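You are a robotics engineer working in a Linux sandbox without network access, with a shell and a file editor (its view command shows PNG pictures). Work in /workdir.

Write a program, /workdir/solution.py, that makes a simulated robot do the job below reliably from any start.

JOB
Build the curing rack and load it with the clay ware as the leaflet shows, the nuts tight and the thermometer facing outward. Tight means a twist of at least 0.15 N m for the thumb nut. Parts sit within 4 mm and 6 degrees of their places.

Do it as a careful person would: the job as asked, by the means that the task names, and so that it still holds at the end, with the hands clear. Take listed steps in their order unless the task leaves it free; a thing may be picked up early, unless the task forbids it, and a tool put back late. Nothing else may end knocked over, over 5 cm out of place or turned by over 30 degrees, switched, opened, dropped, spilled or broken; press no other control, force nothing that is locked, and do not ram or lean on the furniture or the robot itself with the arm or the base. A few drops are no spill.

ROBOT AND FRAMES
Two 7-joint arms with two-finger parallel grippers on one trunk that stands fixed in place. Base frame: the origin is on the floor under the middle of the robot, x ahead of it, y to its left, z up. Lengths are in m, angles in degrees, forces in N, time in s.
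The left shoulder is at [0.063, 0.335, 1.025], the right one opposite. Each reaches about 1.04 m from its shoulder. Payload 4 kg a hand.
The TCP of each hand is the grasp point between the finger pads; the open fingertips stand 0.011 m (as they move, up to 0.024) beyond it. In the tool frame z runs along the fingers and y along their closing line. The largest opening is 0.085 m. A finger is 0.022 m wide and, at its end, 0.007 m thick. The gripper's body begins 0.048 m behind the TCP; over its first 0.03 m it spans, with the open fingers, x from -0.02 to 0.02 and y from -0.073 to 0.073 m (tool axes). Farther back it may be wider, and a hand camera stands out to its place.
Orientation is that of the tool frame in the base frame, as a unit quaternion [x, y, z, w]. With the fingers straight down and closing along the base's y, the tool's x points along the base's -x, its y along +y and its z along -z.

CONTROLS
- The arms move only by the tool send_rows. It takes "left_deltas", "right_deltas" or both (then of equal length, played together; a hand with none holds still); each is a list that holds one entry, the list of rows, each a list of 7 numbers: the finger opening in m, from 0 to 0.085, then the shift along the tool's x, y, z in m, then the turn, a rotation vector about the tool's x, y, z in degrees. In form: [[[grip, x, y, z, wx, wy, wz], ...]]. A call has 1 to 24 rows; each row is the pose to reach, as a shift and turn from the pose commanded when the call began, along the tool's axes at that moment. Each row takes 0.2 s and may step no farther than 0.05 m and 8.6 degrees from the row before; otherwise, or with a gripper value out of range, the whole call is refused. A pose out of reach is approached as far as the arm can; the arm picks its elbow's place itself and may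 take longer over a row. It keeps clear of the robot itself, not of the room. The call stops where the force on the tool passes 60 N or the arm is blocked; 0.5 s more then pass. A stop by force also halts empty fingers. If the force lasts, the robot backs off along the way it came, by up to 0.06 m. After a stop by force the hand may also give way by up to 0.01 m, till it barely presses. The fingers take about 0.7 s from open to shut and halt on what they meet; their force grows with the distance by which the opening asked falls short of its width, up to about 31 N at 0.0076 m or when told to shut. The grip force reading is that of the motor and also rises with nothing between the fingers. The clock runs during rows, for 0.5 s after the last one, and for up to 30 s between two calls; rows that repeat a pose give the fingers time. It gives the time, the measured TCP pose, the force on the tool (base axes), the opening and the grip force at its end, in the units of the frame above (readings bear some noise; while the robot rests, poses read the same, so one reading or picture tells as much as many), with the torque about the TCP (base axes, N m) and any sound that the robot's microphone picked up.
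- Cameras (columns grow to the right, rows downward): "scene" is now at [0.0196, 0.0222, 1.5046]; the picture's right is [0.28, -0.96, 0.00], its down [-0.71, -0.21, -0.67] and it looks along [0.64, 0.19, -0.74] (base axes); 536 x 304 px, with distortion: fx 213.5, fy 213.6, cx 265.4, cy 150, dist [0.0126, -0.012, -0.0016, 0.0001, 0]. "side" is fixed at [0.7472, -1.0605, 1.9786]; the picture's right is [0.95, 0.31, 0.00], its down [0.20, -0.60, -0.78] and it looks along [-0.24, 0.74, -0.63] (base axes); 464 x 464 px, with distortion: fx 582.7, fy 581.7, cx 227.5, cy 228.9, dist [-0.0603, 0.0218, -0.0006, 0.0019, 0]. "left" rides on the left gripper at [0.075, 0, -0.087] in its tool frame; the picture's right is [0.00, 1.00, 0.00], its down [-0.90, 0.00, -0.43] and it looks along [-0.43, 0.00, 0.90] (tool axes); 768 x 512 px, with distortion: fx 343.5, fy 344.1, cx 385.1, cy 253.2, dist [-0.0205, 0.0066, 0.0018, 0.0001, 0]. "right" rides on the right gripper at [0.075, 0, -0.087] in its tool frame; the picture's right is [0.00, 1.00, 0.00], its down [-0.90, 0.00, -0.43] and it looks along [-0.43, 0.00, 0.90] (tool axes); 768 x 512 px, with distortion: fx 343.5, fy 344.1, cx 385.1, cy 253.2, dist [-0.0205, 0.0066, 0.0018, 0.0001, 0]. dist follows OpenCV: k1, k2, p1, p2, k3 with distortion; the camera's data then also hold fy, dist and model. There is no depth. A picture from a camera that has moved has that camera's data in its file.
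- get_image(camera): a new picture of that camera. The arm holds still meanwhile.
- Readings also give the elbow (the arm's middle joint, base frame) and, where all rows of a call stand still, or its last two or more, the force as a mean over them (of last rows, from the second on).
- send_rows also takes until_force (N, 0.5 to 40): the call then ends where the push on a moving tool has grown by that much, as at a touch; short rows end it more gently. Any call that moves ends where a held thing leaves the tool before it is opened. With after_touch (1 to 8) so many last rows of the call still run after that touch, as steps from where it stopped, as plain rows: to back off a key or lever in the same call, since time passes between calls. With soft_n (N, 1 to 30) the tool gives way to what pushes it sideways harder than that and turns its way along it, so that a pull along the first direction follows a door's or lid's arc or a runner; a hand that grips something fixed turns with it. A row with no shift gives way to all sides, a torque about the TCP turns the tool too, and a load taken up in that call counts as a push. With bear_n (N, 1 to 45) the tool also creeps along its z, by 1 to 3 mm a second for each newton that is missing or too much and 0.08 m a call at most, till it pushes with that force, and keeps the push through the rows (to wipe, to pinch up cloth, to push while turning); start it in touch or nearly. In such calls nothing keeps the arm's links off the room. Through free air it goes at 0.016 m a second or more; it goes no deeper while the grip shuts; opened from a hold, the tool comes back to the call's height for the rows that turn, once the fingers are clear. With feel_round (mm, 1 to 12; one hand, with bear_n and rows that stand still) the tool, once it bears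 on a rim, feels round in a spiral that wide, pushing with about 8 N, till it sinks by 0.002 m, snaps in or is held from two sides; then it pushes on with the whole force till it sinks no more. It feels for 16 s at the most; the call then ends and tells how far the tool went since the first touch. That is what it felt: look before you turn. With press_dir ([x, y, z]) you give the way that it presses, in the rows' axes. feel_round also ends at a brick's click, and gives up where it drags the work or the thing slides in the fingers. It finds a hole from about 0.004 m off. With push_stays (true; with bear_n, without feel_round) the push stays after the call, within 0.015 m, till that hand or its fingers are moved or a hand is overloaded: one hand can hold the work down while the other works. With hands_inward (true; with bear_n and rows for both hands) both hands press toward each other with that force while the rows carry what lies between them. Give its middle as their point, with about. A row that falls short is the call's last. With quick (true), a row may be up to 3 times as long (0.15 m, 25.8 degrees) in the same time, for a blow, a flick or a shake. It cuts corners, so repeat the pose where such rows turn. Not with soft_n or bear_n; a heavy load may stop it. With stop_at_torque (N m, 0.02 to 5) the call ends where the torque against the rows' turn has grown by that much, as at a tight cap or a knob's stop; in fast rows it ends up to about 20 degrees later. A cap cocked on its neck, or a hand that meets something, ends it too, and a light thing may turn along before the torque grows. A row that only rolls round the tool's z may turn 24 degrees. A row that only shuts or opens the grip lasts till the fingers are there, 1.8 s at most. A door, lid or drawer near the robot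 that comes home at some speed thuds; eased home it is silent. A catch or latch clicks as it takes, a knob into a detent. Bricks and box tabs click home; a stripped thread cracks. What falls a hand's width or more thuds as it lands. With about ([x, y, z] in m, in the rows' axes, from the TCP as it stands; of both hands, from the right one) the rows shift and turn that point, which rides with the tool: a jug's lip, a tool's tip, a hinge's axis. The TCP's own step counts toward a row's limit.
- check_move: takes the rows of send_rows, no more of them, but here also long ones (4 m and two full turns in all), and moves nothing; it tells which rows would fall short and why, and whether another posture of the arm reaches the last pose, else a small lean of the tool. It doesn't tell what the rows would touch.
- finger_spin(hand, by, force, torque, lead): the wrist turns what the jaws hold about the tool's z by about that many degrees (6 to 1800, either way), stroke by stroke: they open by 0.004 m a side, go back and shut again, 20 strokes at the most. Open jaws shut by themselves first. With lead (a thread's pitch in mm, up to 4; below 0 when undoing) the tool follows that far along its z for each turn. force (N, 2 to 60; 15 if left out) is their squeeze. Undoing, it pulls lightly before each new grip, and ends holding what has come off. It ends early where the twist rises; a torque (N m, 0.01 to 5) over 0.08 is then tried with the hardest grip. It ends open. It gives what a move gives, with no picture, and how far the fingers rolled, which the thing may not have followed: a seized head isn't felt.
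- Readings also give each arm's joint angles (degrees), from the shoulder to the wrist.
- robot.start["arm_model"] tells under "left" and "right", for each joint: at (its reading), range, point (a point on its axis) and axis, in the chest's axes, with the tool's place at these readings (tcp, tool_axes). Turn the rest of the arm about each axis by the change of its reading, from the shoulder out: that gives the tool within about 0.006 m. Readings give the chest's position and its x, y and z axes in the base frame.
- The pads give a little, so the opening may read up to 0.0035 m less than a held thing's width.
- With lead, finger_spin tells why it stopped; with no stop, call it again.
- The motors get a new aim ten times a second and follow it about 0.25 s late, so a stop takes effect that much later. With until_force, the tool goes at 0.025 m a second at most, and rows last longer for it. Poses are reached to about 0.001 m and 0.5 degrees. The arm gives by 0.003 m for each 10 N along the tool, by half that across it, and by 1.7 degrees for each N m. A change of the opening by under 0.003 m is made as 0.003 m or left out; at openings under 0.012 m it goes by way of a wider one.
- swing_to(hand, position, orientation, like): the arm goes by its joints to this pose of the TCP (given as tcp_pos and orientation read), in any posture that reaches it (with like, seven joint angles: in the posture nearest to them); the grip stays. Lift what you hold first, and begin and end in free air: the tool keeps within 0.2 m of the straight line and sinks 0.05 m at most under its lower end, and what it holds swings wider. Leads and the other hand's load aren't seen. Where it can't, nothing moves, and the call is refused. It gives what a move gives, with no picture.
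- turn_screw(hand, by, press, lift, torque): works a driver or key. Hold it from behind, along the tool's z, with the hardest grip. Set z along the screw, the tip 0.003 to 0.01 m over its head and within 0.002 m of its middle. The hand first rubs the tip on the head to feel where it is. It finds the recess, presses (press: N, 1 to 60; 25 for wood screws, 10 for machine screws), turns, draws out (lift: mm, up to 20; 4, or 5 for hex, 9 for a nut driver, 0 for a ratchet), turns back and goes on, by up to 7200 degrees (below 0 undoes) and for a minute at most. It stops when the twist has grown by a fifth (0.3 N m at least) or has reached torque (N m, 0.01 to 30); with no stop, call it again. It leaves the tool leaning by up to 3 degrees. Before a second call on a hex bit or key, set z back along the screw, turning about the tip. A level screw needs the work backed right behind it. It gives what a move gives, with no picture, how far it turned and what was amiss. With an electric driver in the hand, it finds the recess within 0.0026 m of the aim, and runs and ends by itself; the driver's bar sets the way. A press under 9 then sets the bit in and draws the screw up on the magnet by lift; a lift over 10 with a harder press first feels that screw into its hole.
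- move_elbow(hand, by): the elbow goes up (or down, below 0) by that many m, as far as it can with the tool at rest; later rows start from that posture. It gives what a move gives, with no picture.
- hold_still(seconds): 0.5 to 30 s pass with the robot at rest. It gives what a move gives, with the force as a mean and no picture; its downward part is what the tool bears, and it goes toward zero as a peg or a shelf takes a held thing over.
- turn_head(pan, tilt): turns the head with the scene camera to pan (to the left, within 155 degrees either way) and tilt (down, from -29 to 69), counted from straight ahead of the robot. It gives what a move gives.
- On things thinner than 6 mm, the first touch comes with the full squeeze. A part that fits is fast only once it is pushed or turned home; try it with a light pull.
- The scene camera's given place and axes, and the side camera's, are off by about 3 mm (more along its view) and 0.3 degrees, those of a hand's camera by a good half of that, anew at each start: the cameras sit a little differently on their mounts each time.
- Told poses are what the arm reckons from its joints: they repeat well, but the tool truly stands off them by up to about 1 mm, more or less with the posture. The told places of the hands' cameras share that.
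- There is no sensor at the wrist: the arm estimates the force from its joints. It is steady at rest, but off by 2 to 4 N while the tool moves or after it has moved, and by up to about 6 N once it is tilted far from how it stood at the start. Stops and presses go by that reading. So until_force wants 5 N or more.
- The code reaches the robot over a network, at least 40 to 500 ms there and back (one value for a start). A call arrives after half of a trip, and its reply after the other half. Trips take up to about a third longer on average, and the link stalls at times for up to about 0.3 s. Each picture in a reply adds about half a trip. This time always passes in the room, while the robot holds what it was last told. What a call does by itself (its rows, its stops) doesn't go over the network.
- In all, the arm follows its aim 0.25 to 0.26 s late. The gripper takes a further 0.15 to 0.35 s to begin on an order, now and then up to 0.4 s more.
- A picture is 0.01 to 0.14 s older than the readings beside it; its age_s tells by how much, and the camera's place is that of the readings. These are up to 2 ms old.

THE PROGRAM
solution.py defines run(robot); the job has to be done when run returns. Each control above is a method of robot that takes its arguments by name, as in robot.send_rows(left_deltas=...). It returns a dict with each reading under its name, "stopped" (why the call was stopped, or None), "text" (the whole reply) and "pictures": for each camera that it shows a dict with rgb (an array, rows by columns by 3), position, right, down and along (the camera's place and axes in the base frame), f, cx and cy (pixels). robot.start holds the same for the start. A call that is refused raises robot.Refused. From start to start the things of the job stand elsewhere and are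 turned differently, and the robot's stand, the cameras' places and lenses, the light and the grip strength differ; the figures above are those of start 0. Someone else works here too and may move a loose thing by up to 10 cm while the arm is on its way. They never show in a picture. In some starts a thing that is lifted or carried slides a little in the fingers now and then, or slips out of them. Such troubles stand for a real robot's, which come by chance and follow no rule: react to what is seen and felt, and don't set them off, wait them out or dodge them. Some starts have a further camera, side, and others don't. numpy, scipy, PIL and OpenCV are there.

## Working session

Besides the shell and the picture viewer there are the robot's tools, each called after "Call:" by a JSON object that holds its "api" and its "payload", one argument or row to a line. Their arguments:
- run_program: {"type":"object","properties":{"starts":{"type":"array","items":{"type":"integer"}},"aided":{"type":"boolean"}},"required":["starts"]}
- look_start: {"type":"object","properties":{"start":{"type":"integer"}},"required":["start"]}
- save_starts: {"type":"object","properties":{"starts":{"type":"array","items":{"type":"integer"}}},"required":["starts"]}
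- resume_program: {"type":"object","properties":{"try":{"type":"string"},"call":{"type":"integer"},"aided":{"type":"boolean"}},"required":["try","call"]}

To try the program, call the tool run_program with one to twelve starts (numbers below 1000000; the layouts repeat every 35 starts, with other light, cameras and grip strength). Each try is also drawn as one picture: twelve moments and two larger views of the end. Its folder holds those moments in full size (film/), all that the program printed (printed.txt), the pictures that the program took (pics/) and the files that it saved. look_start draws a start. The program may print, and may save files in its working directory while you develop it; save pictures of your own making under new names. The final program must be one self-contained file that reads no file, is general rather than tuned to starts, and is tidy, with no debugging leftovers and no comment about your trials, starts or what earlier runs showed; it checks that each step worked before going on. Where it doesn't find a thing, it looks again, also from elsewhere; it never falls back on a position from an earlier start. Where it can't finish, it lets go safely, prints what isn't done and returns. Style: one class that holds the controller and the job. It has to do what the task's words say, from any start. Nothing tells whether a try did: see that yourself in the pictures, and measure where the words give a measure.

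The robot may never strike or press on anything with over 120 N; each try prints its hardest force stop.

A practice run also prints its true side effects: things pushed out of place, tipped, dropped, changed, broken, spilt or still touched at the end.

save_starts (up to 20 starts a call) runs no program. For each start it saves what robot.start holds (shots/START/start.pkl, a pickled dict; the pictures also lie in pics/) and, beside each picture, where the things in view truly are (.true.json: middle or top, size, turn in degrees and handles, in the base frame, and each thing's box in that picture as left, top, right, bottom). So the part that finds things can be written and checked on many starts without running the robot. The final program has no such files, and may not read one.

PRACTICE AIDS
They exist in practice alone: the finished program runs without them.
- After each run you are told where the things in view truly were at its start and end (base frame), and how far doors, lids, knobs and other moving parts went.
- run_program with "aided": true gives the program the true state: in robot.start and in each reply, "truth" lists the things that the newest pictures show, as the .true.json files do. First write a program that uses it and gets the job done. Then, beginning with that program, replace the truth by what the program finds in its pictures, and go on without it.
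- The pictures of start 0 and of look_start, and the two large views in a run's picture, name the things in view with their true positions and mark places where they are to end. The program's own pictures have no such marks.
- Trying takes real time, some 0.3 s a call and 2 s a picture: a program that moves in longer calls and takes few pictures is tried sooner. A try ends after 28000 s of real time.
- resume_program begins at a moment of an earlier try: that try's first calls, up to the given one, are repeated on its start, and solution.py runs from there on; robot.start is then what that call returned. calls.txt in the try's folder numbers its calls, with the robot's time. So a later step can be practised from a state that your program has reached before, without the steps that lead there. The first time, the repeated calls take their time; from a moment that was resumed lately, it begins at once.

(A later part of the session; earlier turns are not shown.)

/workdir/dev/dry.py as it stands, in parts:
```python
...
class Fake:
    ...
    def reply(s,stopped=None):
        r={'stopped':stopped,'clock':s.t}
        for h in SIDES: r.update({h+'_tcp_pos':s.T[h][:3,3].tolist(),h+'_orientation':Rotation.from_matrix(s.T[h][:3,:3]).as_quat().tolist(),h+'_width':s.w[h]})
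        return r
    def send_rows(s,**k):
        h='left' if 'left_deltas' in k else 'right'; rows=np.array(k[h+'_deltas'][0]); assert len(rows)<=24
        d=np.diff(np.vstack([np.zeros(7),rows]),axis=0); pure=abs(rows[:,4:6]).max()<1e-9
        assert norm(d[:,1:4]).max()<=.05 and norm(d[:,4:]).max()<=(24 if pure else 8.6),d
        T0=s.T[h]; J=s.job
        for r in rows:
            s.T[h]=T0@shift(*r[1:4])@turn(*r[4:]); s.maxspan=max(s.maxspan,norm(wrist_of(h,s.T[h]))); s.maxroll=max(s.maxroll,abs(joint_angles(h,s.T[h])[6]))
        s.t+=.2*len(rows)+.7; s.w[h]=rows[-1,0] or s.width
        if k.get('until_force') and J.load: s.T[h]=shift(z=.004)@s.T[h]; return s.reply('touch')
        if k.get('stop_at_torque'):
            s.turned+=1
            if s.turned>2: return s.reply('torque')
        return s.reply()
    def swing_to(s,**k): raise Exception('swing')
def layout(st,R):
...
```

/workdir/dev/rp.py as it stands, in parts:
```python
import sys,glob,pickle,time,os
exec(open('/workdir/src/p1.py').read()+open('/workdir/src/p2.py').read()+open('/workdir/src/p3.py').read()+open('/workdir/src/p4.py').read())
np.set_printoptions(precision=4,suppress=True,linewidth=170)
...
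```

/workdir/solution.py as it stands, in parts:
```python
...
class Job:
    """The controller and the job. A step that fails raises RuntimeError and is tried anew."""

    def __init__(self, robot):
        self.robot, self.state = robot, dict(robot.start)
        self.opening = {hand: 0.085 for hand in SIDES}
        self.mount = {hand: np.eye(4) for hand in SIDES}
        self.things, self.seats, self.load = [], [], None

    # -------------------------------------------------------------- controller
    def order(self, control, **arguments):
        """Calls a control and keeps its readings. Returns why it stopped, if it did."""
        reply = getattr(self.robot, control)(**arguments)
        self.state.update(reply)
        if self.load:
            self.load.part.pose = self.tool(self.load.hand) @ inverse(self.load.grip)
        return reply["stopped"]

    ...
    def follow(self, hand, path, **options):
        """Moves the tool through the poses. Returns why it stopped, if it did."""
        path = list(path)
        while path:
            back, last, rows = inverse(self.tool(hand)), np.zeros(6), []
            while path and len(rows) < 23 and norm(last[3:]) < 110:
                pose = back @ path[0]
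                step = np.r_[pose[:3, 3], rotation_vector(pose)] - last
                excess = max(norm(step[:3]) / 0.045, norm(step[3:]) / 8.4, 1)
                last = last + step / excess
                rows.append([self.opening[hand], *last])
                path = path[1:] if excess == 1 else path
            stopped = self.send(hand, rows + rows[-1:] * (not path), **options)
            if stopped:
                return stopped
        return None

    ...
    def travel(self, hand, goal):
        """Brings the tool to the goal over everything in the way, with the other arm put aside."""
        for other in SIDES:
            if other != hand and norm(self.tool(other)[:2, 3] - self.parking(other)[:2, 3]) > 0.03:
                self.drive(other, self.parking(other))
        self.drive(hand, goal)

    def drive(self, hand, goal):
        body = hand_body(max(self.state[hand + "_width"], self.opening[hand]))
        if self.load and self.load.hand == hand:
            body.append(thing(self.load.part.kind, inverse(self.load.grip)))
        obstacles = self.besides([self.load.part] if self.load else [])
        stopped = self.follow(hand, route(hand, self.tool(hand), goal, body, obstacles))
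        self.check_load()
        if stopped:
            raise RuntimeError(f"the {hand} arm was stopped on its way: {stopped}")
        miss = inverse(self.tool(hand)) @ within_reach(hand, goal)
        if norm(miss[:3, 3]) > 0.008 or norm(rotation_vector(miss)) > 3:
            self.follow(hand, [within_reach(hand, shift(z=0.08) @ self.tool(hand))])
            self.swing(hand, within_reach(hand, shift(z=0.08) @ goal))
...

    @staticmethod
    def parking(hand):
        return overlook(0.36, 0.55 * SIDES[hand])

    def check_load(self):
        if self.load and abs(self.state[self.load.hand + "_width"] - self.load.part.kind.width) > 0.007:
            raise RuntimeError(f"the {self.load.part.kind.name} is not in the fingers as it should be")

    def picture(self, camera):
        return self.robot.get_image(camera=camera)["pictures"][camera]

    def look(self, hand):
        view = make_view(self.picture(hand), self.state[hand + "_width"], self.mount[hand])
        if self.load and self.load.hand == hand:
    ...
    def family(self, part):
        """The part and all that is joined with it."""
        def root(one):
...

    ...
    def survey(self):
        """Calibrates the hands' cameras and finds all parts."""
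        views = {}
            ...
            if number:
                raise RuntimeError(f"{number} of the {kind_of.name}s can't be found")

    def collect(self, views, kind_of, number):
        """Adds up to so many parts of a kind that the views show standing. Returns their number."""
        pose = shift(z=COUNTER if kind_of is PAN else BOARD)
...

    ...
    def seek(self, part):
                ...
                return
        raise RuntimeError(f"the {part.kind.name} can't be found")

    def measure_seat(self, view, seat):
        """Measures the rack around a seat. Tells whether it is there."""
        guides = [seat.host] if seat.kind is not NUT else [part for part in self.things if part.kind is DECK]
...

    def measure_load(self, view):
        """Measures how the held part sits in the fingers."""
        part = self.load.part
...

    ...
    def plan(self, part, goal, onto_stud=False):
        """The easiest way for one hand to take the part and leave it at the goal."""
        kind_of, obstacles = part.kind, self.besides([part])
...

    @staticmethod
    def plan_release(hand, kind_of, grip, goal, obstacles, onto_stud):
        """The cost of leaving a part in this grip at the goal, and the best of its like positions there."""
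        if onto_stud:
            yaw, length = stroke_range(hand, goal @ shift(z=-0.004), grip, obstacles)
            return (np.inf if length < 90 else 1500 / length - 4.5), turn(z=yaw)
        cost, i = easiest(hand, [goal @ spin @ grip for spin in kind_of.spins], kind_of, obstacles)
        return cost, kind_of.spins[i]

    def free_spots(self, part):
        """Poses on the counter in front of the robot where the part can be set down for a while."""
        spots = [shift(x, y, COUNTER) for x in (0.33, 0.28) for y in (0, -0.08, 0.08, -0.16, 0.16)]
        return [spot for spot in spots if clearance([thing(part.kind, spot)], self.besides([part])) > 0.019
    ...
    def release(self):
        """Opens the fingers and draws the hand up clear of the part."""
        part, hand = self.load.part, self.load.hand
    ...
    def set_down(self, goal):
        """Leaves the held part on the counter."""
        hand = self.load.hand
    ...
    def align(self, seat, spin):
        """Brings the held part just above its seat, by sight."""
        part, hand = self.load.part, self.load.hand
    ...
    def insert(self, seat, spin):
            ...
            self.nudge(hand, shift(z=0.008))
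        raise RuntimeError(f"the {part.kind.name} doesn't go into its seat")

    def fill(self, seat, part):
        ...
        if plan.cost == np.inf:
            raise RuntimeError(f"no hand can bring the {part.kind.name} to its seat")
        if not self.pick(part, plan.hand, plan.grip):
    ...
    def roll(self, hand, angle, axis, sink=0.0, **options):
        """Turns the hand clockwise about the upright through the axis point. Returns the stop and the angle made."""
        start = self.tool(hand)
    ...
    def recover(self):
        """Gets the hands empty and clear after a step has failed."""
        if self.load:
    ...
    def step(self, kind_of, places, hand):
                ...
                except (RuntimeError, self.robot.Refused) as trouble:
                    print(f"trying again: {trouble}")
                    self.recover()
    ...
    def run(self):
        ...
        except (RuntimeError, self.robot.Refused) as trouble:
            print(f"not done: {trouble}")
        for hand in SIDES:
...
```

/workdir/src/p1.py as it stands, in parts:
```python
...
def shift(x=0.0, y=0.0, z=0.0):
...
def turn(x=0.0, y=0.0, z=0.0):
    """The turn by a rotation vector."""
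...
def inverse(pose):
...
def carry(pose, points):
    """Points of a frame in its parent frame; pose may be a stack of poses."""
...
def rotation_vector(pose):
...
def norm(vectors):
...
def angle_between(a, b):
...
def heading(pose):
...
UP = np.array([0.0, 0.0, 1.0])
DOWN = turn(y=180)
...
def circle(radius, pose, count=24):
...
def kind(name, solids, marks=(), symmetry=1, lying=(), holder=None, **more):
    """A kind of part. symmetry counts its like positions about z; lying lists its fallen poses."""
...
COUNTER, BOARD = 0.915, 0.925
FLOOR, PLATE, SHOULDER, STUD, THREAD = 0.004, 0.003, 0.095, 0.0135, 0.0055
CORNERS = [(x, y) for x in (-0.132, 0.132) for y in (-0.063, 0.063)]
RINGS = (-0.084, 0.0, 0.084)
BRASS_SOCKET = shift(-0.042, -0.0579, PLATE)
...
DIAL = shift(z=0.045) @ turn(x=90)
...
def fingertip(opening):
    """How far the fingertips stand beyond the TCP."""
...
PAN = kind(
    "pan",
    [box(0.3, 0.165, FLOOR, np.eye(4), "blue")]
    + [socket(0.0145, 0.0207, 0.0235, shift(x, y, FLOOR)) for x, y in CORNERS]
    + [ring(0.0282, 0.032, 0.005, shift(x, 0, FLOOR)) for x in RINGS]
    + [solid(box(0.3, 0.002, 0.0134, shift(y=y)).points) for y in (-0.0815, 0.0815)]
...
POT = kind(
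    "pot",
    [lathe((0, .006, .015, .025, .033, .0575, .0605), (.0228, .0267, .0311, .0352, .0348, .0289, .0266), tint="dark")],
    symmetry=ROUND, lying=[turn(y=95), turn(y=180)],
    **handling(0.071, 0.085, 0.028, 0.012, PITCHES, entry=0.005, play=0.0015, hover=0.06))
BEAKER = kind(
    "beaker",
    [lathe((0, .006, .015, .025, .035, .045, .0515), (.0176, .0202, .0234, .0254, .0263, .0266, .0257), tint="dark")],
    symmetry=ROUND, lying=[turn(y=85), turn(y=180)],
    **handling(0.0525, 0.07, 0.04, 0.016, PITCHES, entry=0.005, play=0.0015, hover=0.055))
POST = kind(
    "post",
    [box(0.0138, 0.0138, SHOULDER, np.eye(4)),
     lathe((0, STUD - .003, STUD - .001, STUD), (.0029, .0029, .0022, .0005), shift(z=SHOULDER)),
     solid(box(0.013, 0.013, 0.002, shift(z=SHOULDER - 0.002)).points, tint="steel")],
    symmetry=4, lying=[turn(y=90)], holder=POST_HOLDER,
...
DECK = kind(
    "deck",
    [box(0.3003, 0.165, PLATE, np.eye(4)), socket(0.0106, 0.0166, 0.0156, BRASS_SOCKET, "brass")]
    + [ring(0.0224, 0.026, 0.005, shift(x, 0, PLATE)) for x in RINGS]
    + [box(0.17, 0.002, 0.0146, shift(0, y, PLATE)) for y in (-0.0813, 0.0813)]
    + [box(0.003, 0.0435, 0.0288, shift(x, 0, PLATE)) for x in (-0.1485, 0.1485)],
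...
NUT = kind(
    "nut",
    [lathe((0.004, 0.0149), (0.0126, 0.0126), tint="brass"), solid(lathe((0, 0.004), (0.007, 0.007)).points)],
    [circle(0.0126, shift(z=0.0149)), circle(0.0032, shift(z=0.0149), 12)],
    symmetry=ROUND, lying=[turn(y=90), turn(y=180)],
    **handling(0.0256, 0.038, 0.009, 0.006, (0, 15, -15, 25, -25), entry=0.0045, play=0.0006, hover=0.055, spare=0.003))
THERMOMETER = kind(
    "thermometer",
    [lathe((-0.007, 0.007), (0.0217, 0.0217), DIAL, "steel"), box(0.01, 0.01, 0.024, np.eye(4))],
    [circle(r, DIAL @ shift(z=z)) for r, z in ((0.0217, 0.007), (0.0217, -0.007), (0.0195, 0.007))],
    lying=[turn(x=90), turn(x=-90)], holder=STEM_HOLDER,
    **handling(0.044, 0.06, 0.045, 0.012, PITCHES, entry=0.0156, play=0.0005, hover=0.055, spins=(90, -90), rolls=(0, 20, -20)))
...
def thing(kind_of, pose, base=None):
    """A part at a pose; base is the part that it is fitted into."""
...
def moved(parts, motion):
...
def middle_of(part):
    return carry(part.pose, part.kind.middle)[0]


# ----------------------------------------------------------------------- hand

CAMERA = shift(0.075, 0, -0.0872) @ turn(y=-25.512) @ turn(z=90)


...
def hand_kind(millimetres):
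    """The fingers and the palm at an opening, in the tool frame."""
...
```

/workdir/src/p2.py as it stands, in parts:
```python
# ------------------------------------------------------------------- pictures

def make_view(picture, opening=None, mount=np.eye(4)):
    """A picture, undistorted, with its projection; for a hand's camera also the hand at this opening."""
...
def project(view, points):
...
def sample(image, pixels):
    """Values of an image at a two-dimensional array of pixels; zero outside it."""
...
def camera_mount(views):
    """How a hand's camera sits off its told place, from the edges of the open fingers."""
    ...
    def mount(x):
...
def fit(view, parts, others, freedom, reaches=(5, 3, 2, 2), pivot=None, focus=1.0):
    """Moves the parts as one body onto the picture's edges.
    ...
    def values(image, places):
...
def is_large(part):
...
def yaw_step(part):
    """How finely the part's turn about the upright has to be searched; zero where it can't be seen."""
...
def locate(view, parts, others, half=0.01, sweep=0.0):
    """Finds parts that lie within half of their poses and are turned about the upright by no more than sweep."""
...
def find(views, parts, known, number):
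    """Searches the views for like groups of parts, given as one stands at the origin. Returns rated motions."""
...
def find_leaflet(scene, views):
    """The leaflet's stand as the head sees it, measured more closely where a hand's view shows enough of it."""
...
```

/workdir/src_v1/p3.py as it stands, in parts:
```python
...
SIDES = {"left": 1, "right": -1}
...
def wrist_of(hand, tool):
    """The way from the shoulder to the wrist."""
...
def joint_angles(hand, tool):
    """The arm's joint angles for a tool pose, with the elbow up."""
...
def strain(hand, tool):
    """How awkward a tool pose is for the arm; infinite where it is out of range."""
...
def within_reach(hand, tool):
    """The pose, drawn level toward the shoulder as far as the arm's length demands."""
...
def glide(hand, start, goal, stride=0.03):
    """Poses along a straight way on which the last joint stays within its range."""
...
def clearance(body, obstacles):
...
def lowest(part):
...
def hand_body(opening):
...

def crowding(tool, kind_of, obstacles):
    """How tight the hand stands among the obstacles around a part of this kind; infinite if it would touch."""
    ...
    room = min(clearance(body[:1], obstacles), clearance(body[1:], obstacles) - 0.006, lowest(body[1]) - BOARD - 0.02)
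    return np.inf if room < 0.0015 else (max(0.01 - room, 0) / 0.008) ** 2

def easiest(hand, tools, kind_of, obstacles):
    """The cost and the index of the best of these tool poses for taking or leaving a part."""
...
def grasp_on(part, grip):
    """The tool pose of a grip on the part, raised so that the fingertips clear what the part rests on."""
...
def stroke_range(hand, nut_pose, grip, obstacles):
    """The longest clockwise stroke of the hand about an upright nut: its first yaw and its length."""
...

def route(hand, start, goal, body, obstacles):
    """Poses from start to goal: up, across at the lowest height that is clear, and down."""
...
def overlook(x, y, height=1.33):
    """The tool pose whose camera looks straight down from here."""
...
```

View /workdir/dev/a.png

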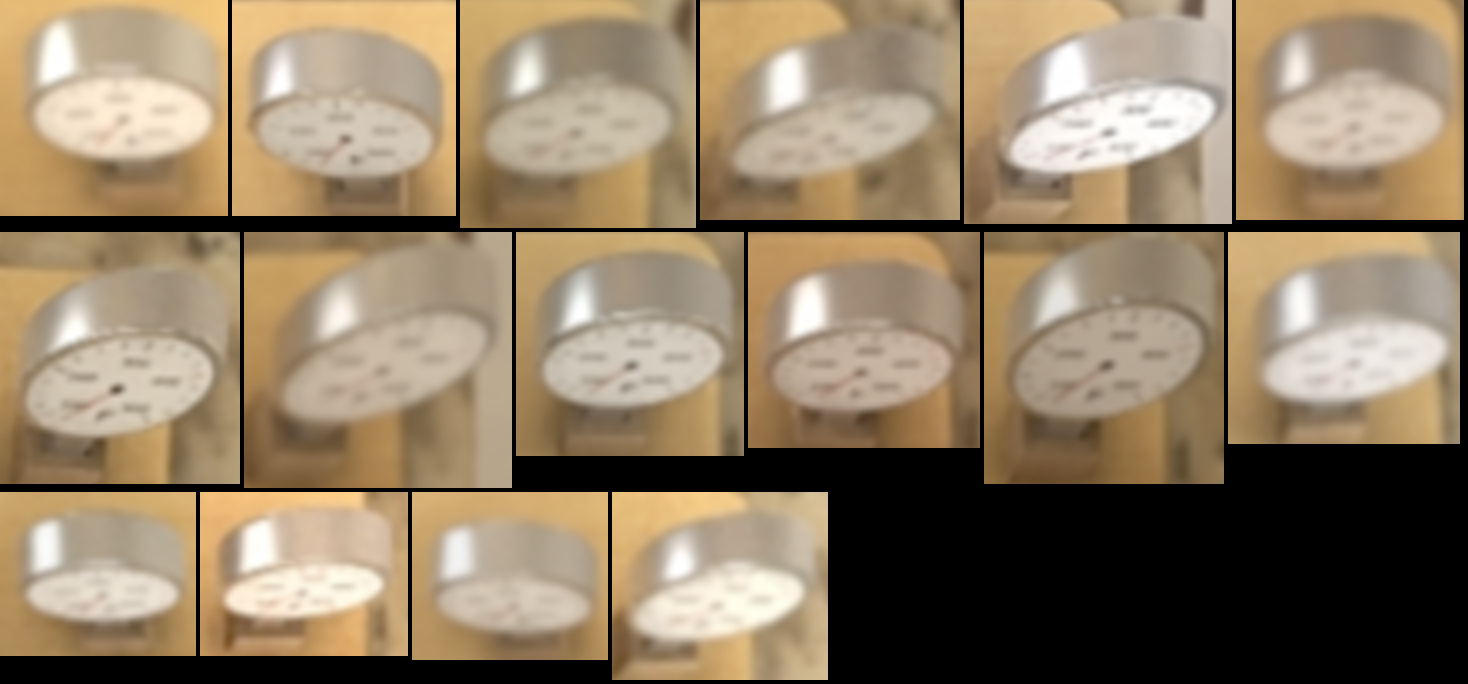

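```bash
cd /workdir && cat >> src/p2.py <<'EOF'

def stood_up(part):
    """The part turned upright about its middle."""
    return thing(part.kind, shift(*middle_of(part)) @ turn(z=heading(part.pose)) @ shift(*-part.kind.middle))


def at_rest(view, parts, others, levels):
    """Measures parts that rest near their poses: upright on one of the levels, else aslant or fallen."""
    part, results = parts[0], []
    sweep, sight = yaw_step(part), middle_of(part) - view.eye
    if not is_fallen(part):
        upright = stood_up(part).pose
        for level in levels:
            guess = shift(*(sight * (level - upright[2, 3]) / sight[2])) @ upright @ inverse(part.pose)
            results.append(locate(view, moved(parts, guess), others, 0.012, sweep))
            results[-1].motion = results[-1].motion @ guess
    best = max(results or [locate(view, parts, others, 0.012, sweep)], key=lambda result: result.quality)
    if is_fallen(part) or not part.kind.holder:
        free = fit(view, moved(parts, best.motion), others, [0.004, 0.004, 0.008, 8, 8, sweep], (6, 5, 4, 3, 2, 2))
        free.motion = free.motion @ best.motion
        lean = np.radians(angle_between((free.motion @ part.pose)[:3, 2], UP)) * part.kind.radius
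        if lean > (0.004 if is_large(part) else 0.007) and free.quality > best.quality + 0.05:
            return free
    return best


def dial_side(view, part):
    """1 if the thermometer's face lies as its pose says, -1 if on the other side, 0 if the view can't tell."""
    def grey(radius):
        return sample(view.rgb, project(view, circle(radius, disc)[:, :3])[None])[0].mean(1)

    eye = carry(inverse(part.pose @ DIAL), view.eye)[0]
    disc = part.pose @ DIAL @ shift(z=0.007 * np.sign(eye[2]))
    if norm(eye) > 0.3 or abs(eye[2]) < 0.45 * norm(eye) or not sample(view.clear, project(view, disc[None, None, :3, 3])).all():
        return 0
    hub = min(grey(radius).min() for radius in (0.0005, 0.0015, 0.0025)) < 0.85 * np.median(grey(0.007))
    return int(np.sign(eye[2])) * (1 if hub else -1)


def in_hand(view, part):
    """Measures a held part. Returns the motion from its pose, and whether it has slid in the fingers."""
    pivot = view.tool @ shift(z=fingertip(part.kind.width) - 0.01)
    firm = fit(view, [part], [], [0.0006, 0.0004, 0.0006, 0.3, 0.7, 0.3], (4, 3, 2, 2), pivot)
    best = firm
    for drop, pitch in itertools.product((0, 0.003, 0.006, 0.01), (0, -3, 3) if is_large(part) else (0, -6, 6, -14, 14)):
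        guess = shift(z=-drop) @ pivot @ turn(y=pitch) @ inverse(pivot)
        result = fit(view, moved([part], guess), [], [0.002, 0.0004, 0.002, 0.5, 3, 1], (8, 5, 3, 2, 2), pivot)
        result.motion = result.motion @ guess
        best = max(best, result, key=lambda one: one.quality)
    slid = best.quality > firm.quality + 0.25
    return (best if slid else firm).motion, slid

EOF
python3 - <<'EOF'
s=open('/workdir/src/p1.py').read()
s=s.replace('''    return carry(part.pose, part.kind.middle)[0]

''','''    return carry(part.pose, part.kind.middle)[0]


def is_fallen(part):
    return part.pose[2, 2] < 0.8

''')
open('/workdir/src/p1.py','w').write(s)
EOF
cat > src/p4.py <<'EOF'
# ------------------------------------------------------------------------ job

LOOKOUTS = {"left": [(0.42, 0.12), (0.42, 0.46), (0.62, 0.46)], "right": [(0.42, -0.2), (0.6, -0.3)]}
STOCK = [(PAN, 1, "left"), (DECK, 1, "left"), (POT, 3, "right"), (BEAKER, 3, "right"), (NUT, 4, "right"),
         (POST, 4, "left"), (THERMOMETER, 1, "right")]
SURE = 0.95   # the quality of a fit from which a part counts as seen
TOUCH = 6.0   # N
TIGHT = 0.22  # N m


class Job:
    """The controller and the job. A step that fails raises RuntimeError and is tried anew."""

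    def __init__(self, robot):
        self.robot, self.state = robot, dict(robot.start)
        self.opening = {hand: 0.085 for hand in SIDES}
        self.mount = {hand: np.eye(4) for hand in SIDES}
        self.things, self.seats, self.load = [], [], None

    # -------------------------------------------------------------- controller

    def order(self, control, **arguments):
        """Calls a control and keeps its readings. Returns why it stopped, if it did."""
        reply = getattr(self.robot, control)(**arguments)
        self.state.update(reply)
        if self.load:
            self.load.part.pose = self.tool(self.load.hand) @ inverse(self.load.grip)
        return reply["stopped"]

    def tool(self, hand):
        pose = shift(*self.state[hand + "_tcp_pos"])
        pose[:3, :3] = Rotation.from_quat(self.state[hand + "_orientation"]).as_matrix()
        return pose

    def send(self, hand, rows, **options):
        return self.order("send_rows", **{hand + "_deltas": [np.asarray(rows, float).tolist()]}, **options)

    def follow(self, hand, path, **options):
        """Moves the tool through the poses. Returns why it stopped, if it did."""
        path = list(path)
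        while path:
            back, last, rows = inverse(self.tool(hand)), np.zeros(6), []
            while path and len(rows) < 23 and norm(last[3:]) < 110:
                pose = back @ path[0]
                step = np.r_[pose[:3, 3], rotation_vector(pose)] - last
                excess = max(norm(step[:3]) / 0.045, norm(step[3:]) / 8.4, 1)
                last = last + step / excess
                rows.append([self.opening[hand], *last])
                path = path[1:] if excess == 1 else path
            stopped = self.send(hand, rows + rows[-1:] * (not path), **options)
            if stopped:
                return stopped
        return None

    def nudge(self, hand, motion, **options):
        return self.follow(hand, [motion @ self.tool(hand)], **options)

    def rise(self, hand, height):
        return self.follow(hand, glide(hand, self.tool(hand), within_reach(hand, shift(z=height) @ self.tool(hand)), 0.012))

    def jaws(self, hand, opening):
        self.opening[hand] = opening
        self.send(hand, [[opening] + [0] * 6] * 2)

    def roll(self, hand, angle, axis, sink, **options):
        """Turns the hand clockwise about the upright through the axis point. Returns the stop and the angle made."""
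        start = self.tool(hand)
        if angle_between(start[:3, 2], -UP) < 4:
            steps = np.linspace(0, 1, int(abs(angle) / (15 if "bear_n" in options else 23)) + 2)[1:]
            rows = [[self.opening[hand], 0, 0, sink * t, 0, 0, angle * t] for t in steps]
            stopped = self.send(hand, rows + rows[-1:], **options)
        else:
            steps = np.linspace(0, 1, int(abs(angle) / 7) + 2)[1:]
            stopped = self.follow(hand, [shift(*axis[:2], -sink * t) @ turn(z=-angle * t) @ shift(*-axis[:2]) @ start
                                         for t in steps], **options)
        return stopped, (np.sign(angle) * -heading(self.tool(hand) @ inverse(start)) + 20) % 360 - 20

    def swing(self, hand, goal):
        self.order("swing_to", hand=hand, position=goal[:3, 3].tolist(), like=joint_angles(hand, goal).tolist(),
                   orientation=Rotation.from_matrix(goal[:3, :3]).as_quat().tolist())

    def travel(self, hand, goal):
        """Brings the tool to the goal over everything in the way, with the other arm put aside."""
        for other in SIDES:
            if other != hand and norm(self.tool(other)[:2, 3] - parking(other)[:2, 3]) > 0.03:
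                self.drive(other, parking(other))
        self.drive(hand, goal)

    def drive(self, hand, goal):
        body = hand_body(max(self.state[hand + "_width"], self.opening[hand]))
        if self.load and self.load.hand == hand:
            body.append(thing(self.load.part.kind, inverse(self.load.grip)))
        obstacles = self.besides([self.load.part] if self.load else [])
        stopped = self.follow(hand, route(hand, self.tool(hand), goal, body, obstacles))
        self.check_load()
        if stopped:
            raise RuntimeError(f"the {hand} arm was stopped on its way: {stopped}")
        miss = inverse(self.tool(hand)) @ within_reach(hand, goal)
        if norm(miss[:3, 3]) > 0.008 or norm(rotation_vector(miss)) > 3:
            self.rise(hand, 0.08)
            self.swing(hand, within_reach(hand, shift(z=0.08) @ goal))
            self.follow(hand, glide(hand, self.tool(hand), goal))
            self.check_load()

    def holds(self):
        return abs(self.state[self.load.hand + "_width"] - self.load.part.kind.width) < 0.007

    def check_load(self):
        if self.load and not self.holds():
            raise RuntimeError(f"the {self.load.part.kind.name} is not in the fingers as it should be")

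    def picture(self, camera):
        return self.robot.get_image(camera=camera)["pictures"][camera]

    def look(self, hand):
        view = make_view(self.picture(hand), self.state[hand + "_width"], self.mount[hand])
        if self.load and self.load.hand == hand:
            self.load.part.pose = view.tool @ inverse(self.load.grip)
        return view

    # ------------------------------------------------------------ what is where

    def every(self, kind_of):
        return [part for part in self.things if part.kind is kind_of]

    def besides(self, parts):
        return [other for other in self.things if all(other is not part for part in parts)]

    def family(self, part):
        """The part and all that is joined with it."""
        def root(one):
            return root(one.base) if one.base else one
        return [part] + [other for other in self.besides([part]) if root(other) is root(part)]

    def displace(self, part, motion):
        for member in self.family(part):
            member.pose = motion @ member.pose

    def survey(self):
        """Calibrates the hands' cameras and finds all parts."""
        for hand in SIDES:
            self.swing(hand, parking(hand))
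        scene, views = make_view(self.picture("scene")), {}
        for hand, lookouts in LOOKOUTS.items():
            pictures = []
            for x, y in lookouts:
                self.travel(hand, overlook(x, y))
                pictures.append(self.picture(hand))
            self.mount[hand] = camera_mount([make_view(picture) for picture in pictures])
            views[hand] = [make_view(picture, 0.085, self.mount[hand]) for picture in pictures]
        self.things += find_leaflet(scene, views["left"] + views["right"])
        for kind_of, number, side in STOCK:
            number -= self.collect(views[side], kind_of, number)
            number -= self.collect(views["left"] + views["right"], kind_of, number) if number else 0
            if number:
                raise RuntimeError(f"{number} of the {kind_of.name}s can't be found")

    def collect(self, views, kind_of, number):
        """Adds up to so many parts of a kind that the views show standing. Returns their number."""
        pose = shift(z=COUNTER if kind_of is PAN else BOARD)
        group = [thing(one, pose) for one in (kind_of, kind_of.holder) if one]
        found = [moved(group, motion) for rating, motion in find(views, group, self.things, number)[:number] if rating > SURE]
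        for parts in found:
            parts[0].base = parts[1] if kind_of.holder else None
            self.things += parts
        return len(found)

    def examine(self, view, part):
        """Measures a loose part that rests about where it is known to be. Tells whether it is there."""
        group = self.family(part)
        levels = [place_of(seat)[2, 3] for seat in self.seats
                  if seat.kind is part.kind and norm(place_of(seat)[:2, 3] - part.pose[:2, 3]) < 0.015]
        if part.base:
            levels = [BOARD]
        elif not levels:
            levels = [COUNTER, BOARD]
        if min(abs(part.pose[2, 3] - level) for level in levels) > 0.004:
            levels.append(part.pose[2, 3])
        result = at_rest(view, group, self.besides(group), levels)
        if result.quality < SURE or result.share < 0.25:
            return False
        self.displace(part, result.motion)
        if part.kind is THERMOMETER and dial_side(view, part) < 0:
            part.pose = part.pose @ turn(z=180)
        return True

    def seek(self, part):
        """Looks for a part from above with a free hand, first around where it was, until it is found."""
        group = self.family(part) if part.kind is PAN else [part]
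        known, views = self.besides(group), []
        x, y = part.pose[:2, 3]
        hands = [hand for hand in SIDES if not (self.load and self.load.hand == hand)]
        spots = [spot for lookouts in LOOKOUTS.values() for spot in lookouts]
        for spot in [(x - 0.12, y)] + sorted(spots, key=lambda one: norm(np.subtract(one, (x - 0.12, y)))):
            hand = min(hands, key=lambda one: norm(wrist_of(one, overlook(*spot))))
            self.travel(hand, within_reach(hand, overlook(*spot)))
            views.append(self.look(hand))
            upright = shift(z=COUNTER if part.kind is PAN else BOARD)
            rated = [(rating, motion @ stance) for stance in [upright] + [upright @ pose for pose in part.kind.lying]
                     for rating, motion in find(views[-2:], moved(group, stance @ inverse(part.pose)), known, 1)]
            rating, pose = max(rated + [(0, None)], key=lambda pair: pair[0])
            if rating > SURE + 0.15:
                if part.kind is not PAN:
                    part.base = None
                self.displace(part, pose @ inverse(part.pose))
                return
        raise RuntimeError(f"the {part.kind.name} can't be found")

    def measure_seat(self, view, seat):
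        """Measures the rack around a seat. Tells whether it is there."""
        self.displace(seat.host, shift(z=COUNTER - self.every(PAN)[0].pose[2, 3]))
        guides = [seat.host] + (self.every(POST) if seat.kind is DECK else [])
        result = locate(view, guides, self.besides(guides), 0.012, 4)
        if result.quality < SURE:
            return False
        self.displace(seat.host, result.motion)
        close = fit(view, guides, self.besides(guides), [0.002, 0.002, 0.0005, 0, 0, 0.5], (2, 2),
                    shift(*place_of(seat)[:3, 3]), 1.0 if seat.kind is DECK else 0.05)
        self.displace(seat.host, close.motion)
        return True

    def measure_load(self, view):
        """Measures how the held part sits in the fingers."""
        load = self.load
        load.part.pose = view.tool @ inverse(load.first_grip)
        motion, slid = in_hand(view, load.part)
        load.part.pose = motion @ load.part.pose
        load.grip = inverse(load.part.pose) @ view.tool
        if slid:
            load.first_grip = load.grip

    def read_dial(self, part):
        """Looks at the thermometer from one of its flat sides, to learn which is the face."""
        options = [(hand, part.pose @ turn(z=spin) @ shift(-0.08, 0, 0.15) @ DOWN) for hand in SIDES for spin in (90, -90)]
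        hand, tool = min(options, key=lambda option: strain(*option))
        self.opening[hand] = 0.085
        self.travel(hand, within_reach(hand, tool))
        return self.examine(self.look(hand), part)

    # ----------------------------------------------------------------- planning

    def plan(self, part, goal, onto_stud=False):
        """The easiest way for one hand to take the part and leave it at the goal."""
        kind_of, obstacles = part.kind, self.besides([part])
        best = Record(cost=np.inf)
        for hand, grip in itertools.product(SIDES, kind_of.grips):
            grasps = [grasp_on(part, spin @ grip) for spin in kind_of.spins]
            cost, i = easiest(hand, grasps, kind_of, obstacles)
            if cost < best.cost:
                more, spin = plan_release(hand, kind_of, inverse(part.pose) @ grasps[i], goal, obstacles, onto_stud)
                if cost + more < best.cost:
                    best = Record(cost=cost + more, hand=hand, grip=kind_of.spins[i] @ grip, spin=spin)
        return best

    def free_spots(self, part):
        """Poses on the counter in front of the robot where the part can be set down for a while."""
        spots = [shift(x, y, COUNTER) for x in (0.33, 0.28) for y in (0, -0.08, 0.08, -0.16, 0.16)]
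        return [spot for spot in spots if clearance([thing(part.kind, spot)], self.besides([part])) > 0.019
                and all(norm(spot[:2, 3] - other.pose[:2, 3]) > 0.08 for other in self.besides([part]))]

    def next_move(self, seat):
        """The part to take next for a seat, how, and the spot where it changes hands if no hand can do it in one go."""
        goal, onto_stud = place_of(seat), seat.kind is NUT
        loose = [part for part in self.every(seat.kind) if all(part is not other.part for other in self.seats)]
        part = min(loose, key=lambda one: min(10 * norm(one.pose[:2, 3] - goal[:2, 3]), one.pose[0, 3]))
        plan = self.plan(part, goal, onto_stud)
        for spot in self.free_spots(part)[:2] if plan.cost > 4 else []:
            first, here = self.plan(part, spot), part.pose
            part.pose = spot
            second, part.pose = self.plan(part, goal, onto_stud), here
            if first.cost + second.cost + 1 < plan.cost:
                return part, first, spot
        if plan.cost == np.inf:
            raise RuntimeError(f"no hand can bring the {part.kind.name} to its seat")
        return part, plan, None

    # ------------------------------------------------------------- manipulation

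    def pick(self, part, hand, grip):
        """Takes the part. Tells whether it could be taken as planned."""
        kind_of, planned = part.kind, grasp_on(part, grip)
        self.opening[hand] = kind_of.opening
        self.travel(hand, shift(z=kind_of.hover) @ planned)
        if not self.examine(self.look(hand), part):
            self.seek(part)
            return False
        grasp = grasp_on(part, grip)
        if norm(rotation_vector(inverse(planned) @ grasp)) > 30 or crowding(grasp, kind_of, self.besides([part]), 0) == np.inf:
            return False
        self.follow(hand, [shift(z=kind_of.hover - 0.015) @ grasp])
        for tolerance in (0.001, 0.001, 0.003):
            stopped = self.follow(hand, [grasp], until_force=TOUCH + 2)
            view, group = self.look(hand), self.family(part)
            result = fit(view, group, self.besides(group), [0.002, 0.002, 0.0004, 0, 0, yaw_step(part) / 8], (8, 5, 3, 2, 2))
            if result.quality < 0.8:
                break
            self.displace(part, result.motion)
            error = inverse(view.tool) @ grasp_on(part, grip)
            if norm(error[:3, 3]) < tolerance:
                return self.lift(part, hand, grasp_on(part, grip), error)
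            if stopped:
                break
            grasp = self.tool(hand) @ error
        self.rise(hand, kind_of.hover)
        return False

    def lift(self, part, hand, grasp, error):
        """Shuts the fingers, which stand off the grasp by the error, and draws the part up."""
        self.jaws(hand, 0.0)
        centred = shift(error[0, 3], 0, error[2, 3])
        if not part.kind.holder:
            centred[:3, :3] = error[:3, :3]
        grip = inverse(part.pose) @ grasp @ inverse(centred)
        self.load, part.base = Record(part=part, hand=hand, grip=grip, first_grip=grip), None
        self.check_load()
        self.rise(hand, part.kind.entry + 0.012)
        self.check_load()
        return True

    def release(self):
        """Opens the fingers and draws the hand up clear of the part."""
        part, hand = self.load.part, self.load.hand
        self.load = None
        self.jaws(hand, part.kind.opening)
        self.rise(hand, part.kind.hover)

    def set_down(self, goal):
        """Leaves the held part on the counter."""
        hand = self.load.hand
        self.travel(hand, shift(z=0.02) @ goal @ self.load.grip)
        self.measure_load(self.look(hand))
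        self.follow(hand, [shift(z=0.012) @ goal @ self.load.grip])
        self.nudge(hand, shift(z=-0.016), until_force=TOUCH)
        self.release()

    def align(self, seat, spin):
        """Brings the held part just above its seat, by sight."""
        part, hand = self.load.part, self.load.hand

        def goal(height):
            return shift(z=part.kind.entry + height) @ place_of(seat) @ spin

        self.travel(hand, goal(0.02) @ self.load.grip)
        for looks in range(5):
            view = self.look(hand)
            self.measure_load(view)
            if seat.kind is not DECK and not self.measure_seat(view, seat):
                self.seek(self.every(PAN)[0])
                self.travel(hand, goal(0.02) @ self.load.grip)
                continue
            foot, target = part.pose[:3, 3], goal(0.003)
            offset, angles = target[:3, 3] - foot, rotation_vector(target @ inverse(part.pose))
            miss = max(norm(offset[:2]), np.radians(norm(angles)) * (0.15 if is_large(part) else 0.02))
            if offset[2] > -0.003 and miss < part.kind.play:
                return
            gain = 0.6 if norm(offset) < 0.0015 and looks else 1.0
            aside = shift(*(foot + gain * offset * [1, 1, offset[2] > 0])) @ turn(*gain * angles) @ shift(*-foot) @ self.tool(hand)
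            self.follow(hand, [aside] * (1 + (miss > 0.003)) + [shift(z=min(offset[2], 0)) @ aside])
            self.check_load()

    def insert(self, seat, spin):
        """Lowers the held part until its seat has caught it."""
        part, hand = self.load.part, self.load.hand

        def caught():
            self.check_load()
            return part.pose[2, 3] - place_of(seat)[2, 3] < part.kind.entry - min(part.kind.entry / 2, 0.006)

        for _ in range(3):
            self.align(seat, spin)
            for force in (TOUCH, TOUCH + 2):
                self.nudge(hand, shift(z=place_of(seat)[2, 3] - part.pose[2, 3] - 0.004), until_force=force)
                if caught():
                    return
                if part.kind in (POST, NUT, THERMOMETER):
                    self.send(hand, [[0] * 7] * 3, bear_n=10, feel_round=3, press_dir=(-self.tool(hand)[2, :3]).tolist())
                if caught():
                    return
                if part.kind not in (POT, BEAKER):
                    break
            self.rise(hand, 0.008)
        raise RuntimeError(f"the {part.kind.name} doesn't go into its seat")

    def screw_down(self, seat):
        """Turns the nut that sits on the stud's end until it is tight. Tells whether it is."""
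        nut, hand, grip = self.load.part, self.load.hand, self.load.grip
        home = shift(z=-THREAD) @ place_of(seat)
        stroke = min(stroke_range(hand, home, grip, self.besides([nut]))[1], 300)
        self.load, stops = None, 0
        for _ in range(3):
            axis, start = nut.pose[:3, 3], nut.pose[2, 3]
            made = total = self.roll(hand, stroke, axis, 0, bear_n=5, press_dir=(-self.tool(hand)[2, :3]).tolist())[1]
            while True:
                self.jaws(hand, NUT.opening)
                nut.pose = shift(*axis[:2], max(start - total / 360e3, home[2, 3]))
                tips = lowest(thing(hand_kind(round(NUT.width * 1000)), self.tool(hand)))
                self.roll(hand, -made, axis, tips - nut.pose[2, 3] - NUT.spare)
                done = stops == 2 or total > (start - home[2, 3]) * 360e3 + 900
                if done or total == made:
                    axis = self.centre_on(nut, hand, home)
                if done:
                    break
                self.jaws(hand, 0.0)
                stopped, made = self.roll(hand, stroke, axis, stroke / 360e3, stop_at_torque=TIGHT)
                total, stops = total + made, stops + 1 if stopped else 0
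            if nut.pose[2, 3] < home[2, 3] + 0.0015:
                break
            stops = 0
            self.jaws(hand, 0.0)
        self.jaws(hand, NUT.opening)
        self.rise(hand, NUT.hover)
        return nut.pose[2, 3] < home[2, 3] + 0.0015

    def centre_on(self, nut, hand, home):
        """Measures a nut on its stud and centres the open fingers on it. Returns its foot."""
        view, results = self.look(hand), []
        for height in np.linspace(0, THREAD, 4):
            guess = thing(NUT, shift(*nut.pose[:2, 3], home[2, 3] + height))
            results.append((fit(view, [guess], [], [0.002, 0.002, 0.002, 0, 0, 0], (8, 5, 3, 2, 2)), guess))
        result, guess = max(results, key=lambda pair: pair[0].quality)
        if result.quality > SURE:
            nut.pose = result.motion @ guess.pose
            pads = view.tool @ shift(z=fingertip(NUT.width) - 0.006)
            offset = nut.pose[:2, 3] - pads[:2, 3]
            if 0.0005 < norm(offset) < 0.004:
                self.nudge(hand, shift(*0.8 * offset))
        return nut.pose[:3, 3]

    def fill(self, seat):
        """One attempt to bring a part to its seat."""
        if seat.kind is THERMOMETER and not is_fallen(self.every(THERMOMETER)[0]):
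            if not self.read_dial(self.every(THERMOMETER)[0]):
                return self.seek(self.every(THERMOMETER)[0])
        part, plan, spot = self.next_move(seat)
        hand = plan.hand
        if seat.kind is DECK:
            self.opening[hand] = 0.085
            self.travel(hand, within_reach(hand, shift(z=0.1) @ place_of(seat) @ plan.grip))
            if not seat.covered and not self.measure_seat(self.look(hand), seat):
                return self.seek(seat.host)
        if not self.pick(part, hand, plan.grip):
            return None
        if spot is not None:
            return self.set_down(spot @ plan.spin)
        self.insert(seat, plan.spin)
        if seat.kind is NUT:
            seat.part, part.base = part, seat.host
            seat.fault = None if self.screw_down(seat) else "a nut is not tight"
            return None
        self.release()
        view = self.look(hand)
        if seat.kind is DECK:
            seat.covered = True
        else:
            self.measure_seat(view, seat)
        if not self.examine(view, part):
            return self.seek(part)
        error = inverse(place_of(seat)) @ part.pose
        if norm(error[:2, 3]) < 0.0035 and error[2, 3] < 0.003 and angle_between(error[:3, 2], UP) < 1.5:
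            seat.part, part.base = part, seat.host
        return None

    def recover(self):
        """Gets the hands empty and clear after a step has failed."""
        if self.load:
            part, hand = self.load.part, self.load.hand
            if not self.holds():
                self.release()
                self.seek(part)
            else:
                spot = self.free_spots(part)[0]
                self.set_down(spot @ plan_release(hand, part.kind, self.load.grip, spot, self.besides([part]), False)[1])

    # ---------------------------------------------------------------------- job

    def lay_out_seats(self):
        """Lists the seats in the leaflet's order; within a step, the farthest from the arm comes first."""
        pan, deck = self.every(PAN)[0], self.every(DECK)[0]
        facing = turn(z=0 if pan.pose[:3, 1] @ wrist_of("right", pan.pose @ DOWN) > 0 else 180)
        on_posts = shift(z=FLOOR + SHOULDER) @ facing
        steps = [(POT, pan, "right", [shift(x, 0, FLOOR) for x in RINGS]),
                 (POST, pan, "left", [shift(x, y, FLOOR) for x, y in CORNERS]),
                 (DECK, pan, "left", [on_posts]),
                 (NUT, deck, "right", [shift(x, y, PLATE + THREAD) for x, y in CORNERS]),
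                 (BEAKER, deck, "right", [shift(x, 0, PLATE) for x in RINGS]),
                 (THERMOMETER, deck, "right", [BRASS_SOCKET])]
        for kind_of, host, hand, offsets in steps:
            frame = pan.pose if host is pan else pan.pose @ on_posts
            offsets.sort(key=lambda offset: -norm(wrist_of(hand, frame @ offset @ DOWN)))
            self.seats += [Record(kind=kind_of, host=host, offset=offset, part=None, fault=None, covered=False)
                           for offset in offsets]

    def build(self):
        for seat in self.seats:
            for _ in range(8):
                if seat.part:
                    break
                try:
                    self.fill(seat)
                except (RuntimeError, self.robot.Refused) as trouble:
                    print(f"trying again: {trouble}")
                    self.recover()
            if not seat.part:
                raise RuntimeError(f"a {seat.kind.name} is not in its place")

    def run(self):
        try:
            self.survey()
            self.lay_out_seats()
            self.build()
        except (RuntimeError, self.robot.Refused) as trouble:
            print(f"not done: {trouble}")
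        for seat in self.seats:
            if seat.fault:
                print(f"not done: {seat.fault}")
        for hand in SIDES:
            self.drive(hand, parking(hand))


def run(robot):
    Job(robot).run()
EOF
python3 - <<'EOF'
s=open('/workdir/src/p3.py').read()
s=s.replace('''def crowding(tool, kind_of, obstacles):''','''def crowding(tool, kind_of, obstacles, least=0.0015):''').replace("return np.inf if room < 0.0015 else","return np.inf if room < least else")
s=s.replace('''def route(''','''def plan_release(hand, kind_of, grip, goal, obstacles, onto_stud):
    """The cost of leaving a part in this grip at the goal, and the best of its like positions there."""
    if onto_stud:
        yaw, length = stroke_range(hand, goal @ shift(z=-THREAD), grip, obstacles)
        slanted = angle_between(grip[:3, 2], -UP) > 4
        return (np.inf if length < 90 else 1500 / length - 4.5 + 3 * slanted), turn(z=yaw)
    cost, i = easiest(hand, [goal @ spin @ grip for spin in kind_of.spins], kind_of, obstacles)
    return cost, kind_of.spins[i]


def route(''')
s=s.rstrip('\n')+'''


def parking(hand):
    return overlook(0.36, 0.55 * SIDES[hand])


def place_of(seat):
    return seat.host.pose @ seat.offset


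'''
open('/workdir/src/p3.py','w').write(s)
EOF
cat dev/dry.py
```

```text
from vis import *
import json
class Refused(Exception): pass
class Fake:
    Refused=Refused
    def __init__(s,st):
        s.start=pickle.load(open(f'/workdir/shots/{st}/start.pkl','rb')); s.T={}; s.w={h:.085 for h in SIDES}; s.t=0; s.minroom=1; s.maxspan=0; s.maxroll=0
        for h in SIDES: s.T[h]=Job.parking(h)
    def reply(s,stopped=None):
        r={'stopped':stopped,'clock':s.t}
        for h in SIDES: r.update({h+'_tcp_pos':s.T[h][:3,3].tolist(),h+'_orientation':Rotation.from_matrix(s.T[h][:3,:3]).as_quat().tolist(),h+'_width':s.w[h]})
        return r
    def send_rows(s,**k):
        h='left' if 'left_deltas' in k else 'right'; rows=np.array(k[h+'_deltas'][0]); assert len(rows)<=24
        d=np.diff(np.vstack([np.zeros(7),rows]),axis=0); pure=abs(rows[:,4:6]).max()<1e-9
        assert norm(d[:,1:4]).max()<=.05 and norm(d[:,4:]).max()<=(24 if pure else 8.6),d
        T0=s.T[h]; J=s.job
        for r in rows:
            s.T[h]=T0@shift(*r[1:4])@turn(*r[4:]); s.maxspan=max(s.maxspan,norm(wrist_of(h,s.T[h]))); s.maxroll=max(s.maxroll,abs(joint_angles(h,s.T[h])[6]))
        s.t+=.2*len(rows)+.7; s.w[h]=rows[-1,0] or s.width
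        if k.get('until_force') and J.load: s.T[h]=shift(z=.004)@s.T[h]; return s.reply('touch')
        if k.get('stop_at_torque'):
            s.turned+=1
            if s.turned>2: return s.reply('torque')
        return s.reply()
    def swing_to(s,**k): raise Exception('swing')
def layout(st,R):
    TT={}
    for f in glob.glob(f'/workdir/shots/{st}/pics/*.true.json'):
        d=json.load(open(f)); d=d if isinstance(d,list) else d['things']
        for p in truths({'truth':d}): TT[tuple(p.t['centre'])]=p
    L=[]
    for p in TT.values():
        q=thing(p.kind,p.pose); L.append(q)
        if q.kind is not PAN and q.pose[2,3]>.921: q.pose[2,3]=BOARD
        if q.kind.holder: q.base=thing(q.kind.holder,q.pose.copy()); L.append(q.base)
    N=sorted([p for p in L if p.kind is NUT],key=lambda p:p.pose[0,3])
    if len(N)==3: L.append(thing(NUT,shift(*(N[2].pose[:3,3]-N[1].pose[:3,3]))@N[2].pose))
    p=find_leaflet(make_view(R.start['pictures']['scene']),[])[0].pose
    return L+[thing(LEAFLET,shift(.7125 if p[0,3]>.7 else .6625,round((p[1,3]-.025)/.05)*.05+.025,COUNTER))]
_route=route; WORST=[1,'']
def route(hand,start,goal,body,obs):
    p=_route(hand,start,goal,body,obs)
    for T in p[1:-1]:
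        c=clearance(moved(body,T),obs)
        if c<WORST[0]: WORST[:]=c,body[-1].kind.name
    return p
import vis; vis.route=route
for st in map(int,sys.argv[1:]):
    R=Fake(st); J=Job(R); R.job=J; J.state.update(R.reply()); out=[]; WORST[:]=1,''
    J.survey=lambda:J.things.extend(layout(st,R)); J.look=lambda h:Record(tool=J.tool(h))
    J.examine=J.measure_seat=J.measure_load=lambda *a:True
    def pick(part,hand,grip,inner=J.pick):
        R.width=part.kind.width; R.turned=0; out.append(f"{part.kind.name[:3] if part.kind is not POST else 'pst'}{hand[0].upper()}{angle_between((part.pose@grip)[:3,2],-UP):.0f}"); return inner(part,hand,grip)
    J.pick=pick
    def roll(hand,angle,*a,inner=J.roll,**k):
        if 'bear_n' in k: out[-1]+=f'/{angle}'
        return inner(hand,angle,*a,**k)
    J.roll=roll
    t0=time.time(); J.run(); print(st,' '.join(out),f'| t{R.t:.0f} cpu{time.time()-t0:.0f} span{R.maxspan:.3f} j7 {R.maxroll:.0f} room {WORST[0]*1000:.0f} {WORST[1]}',flush=True)
```

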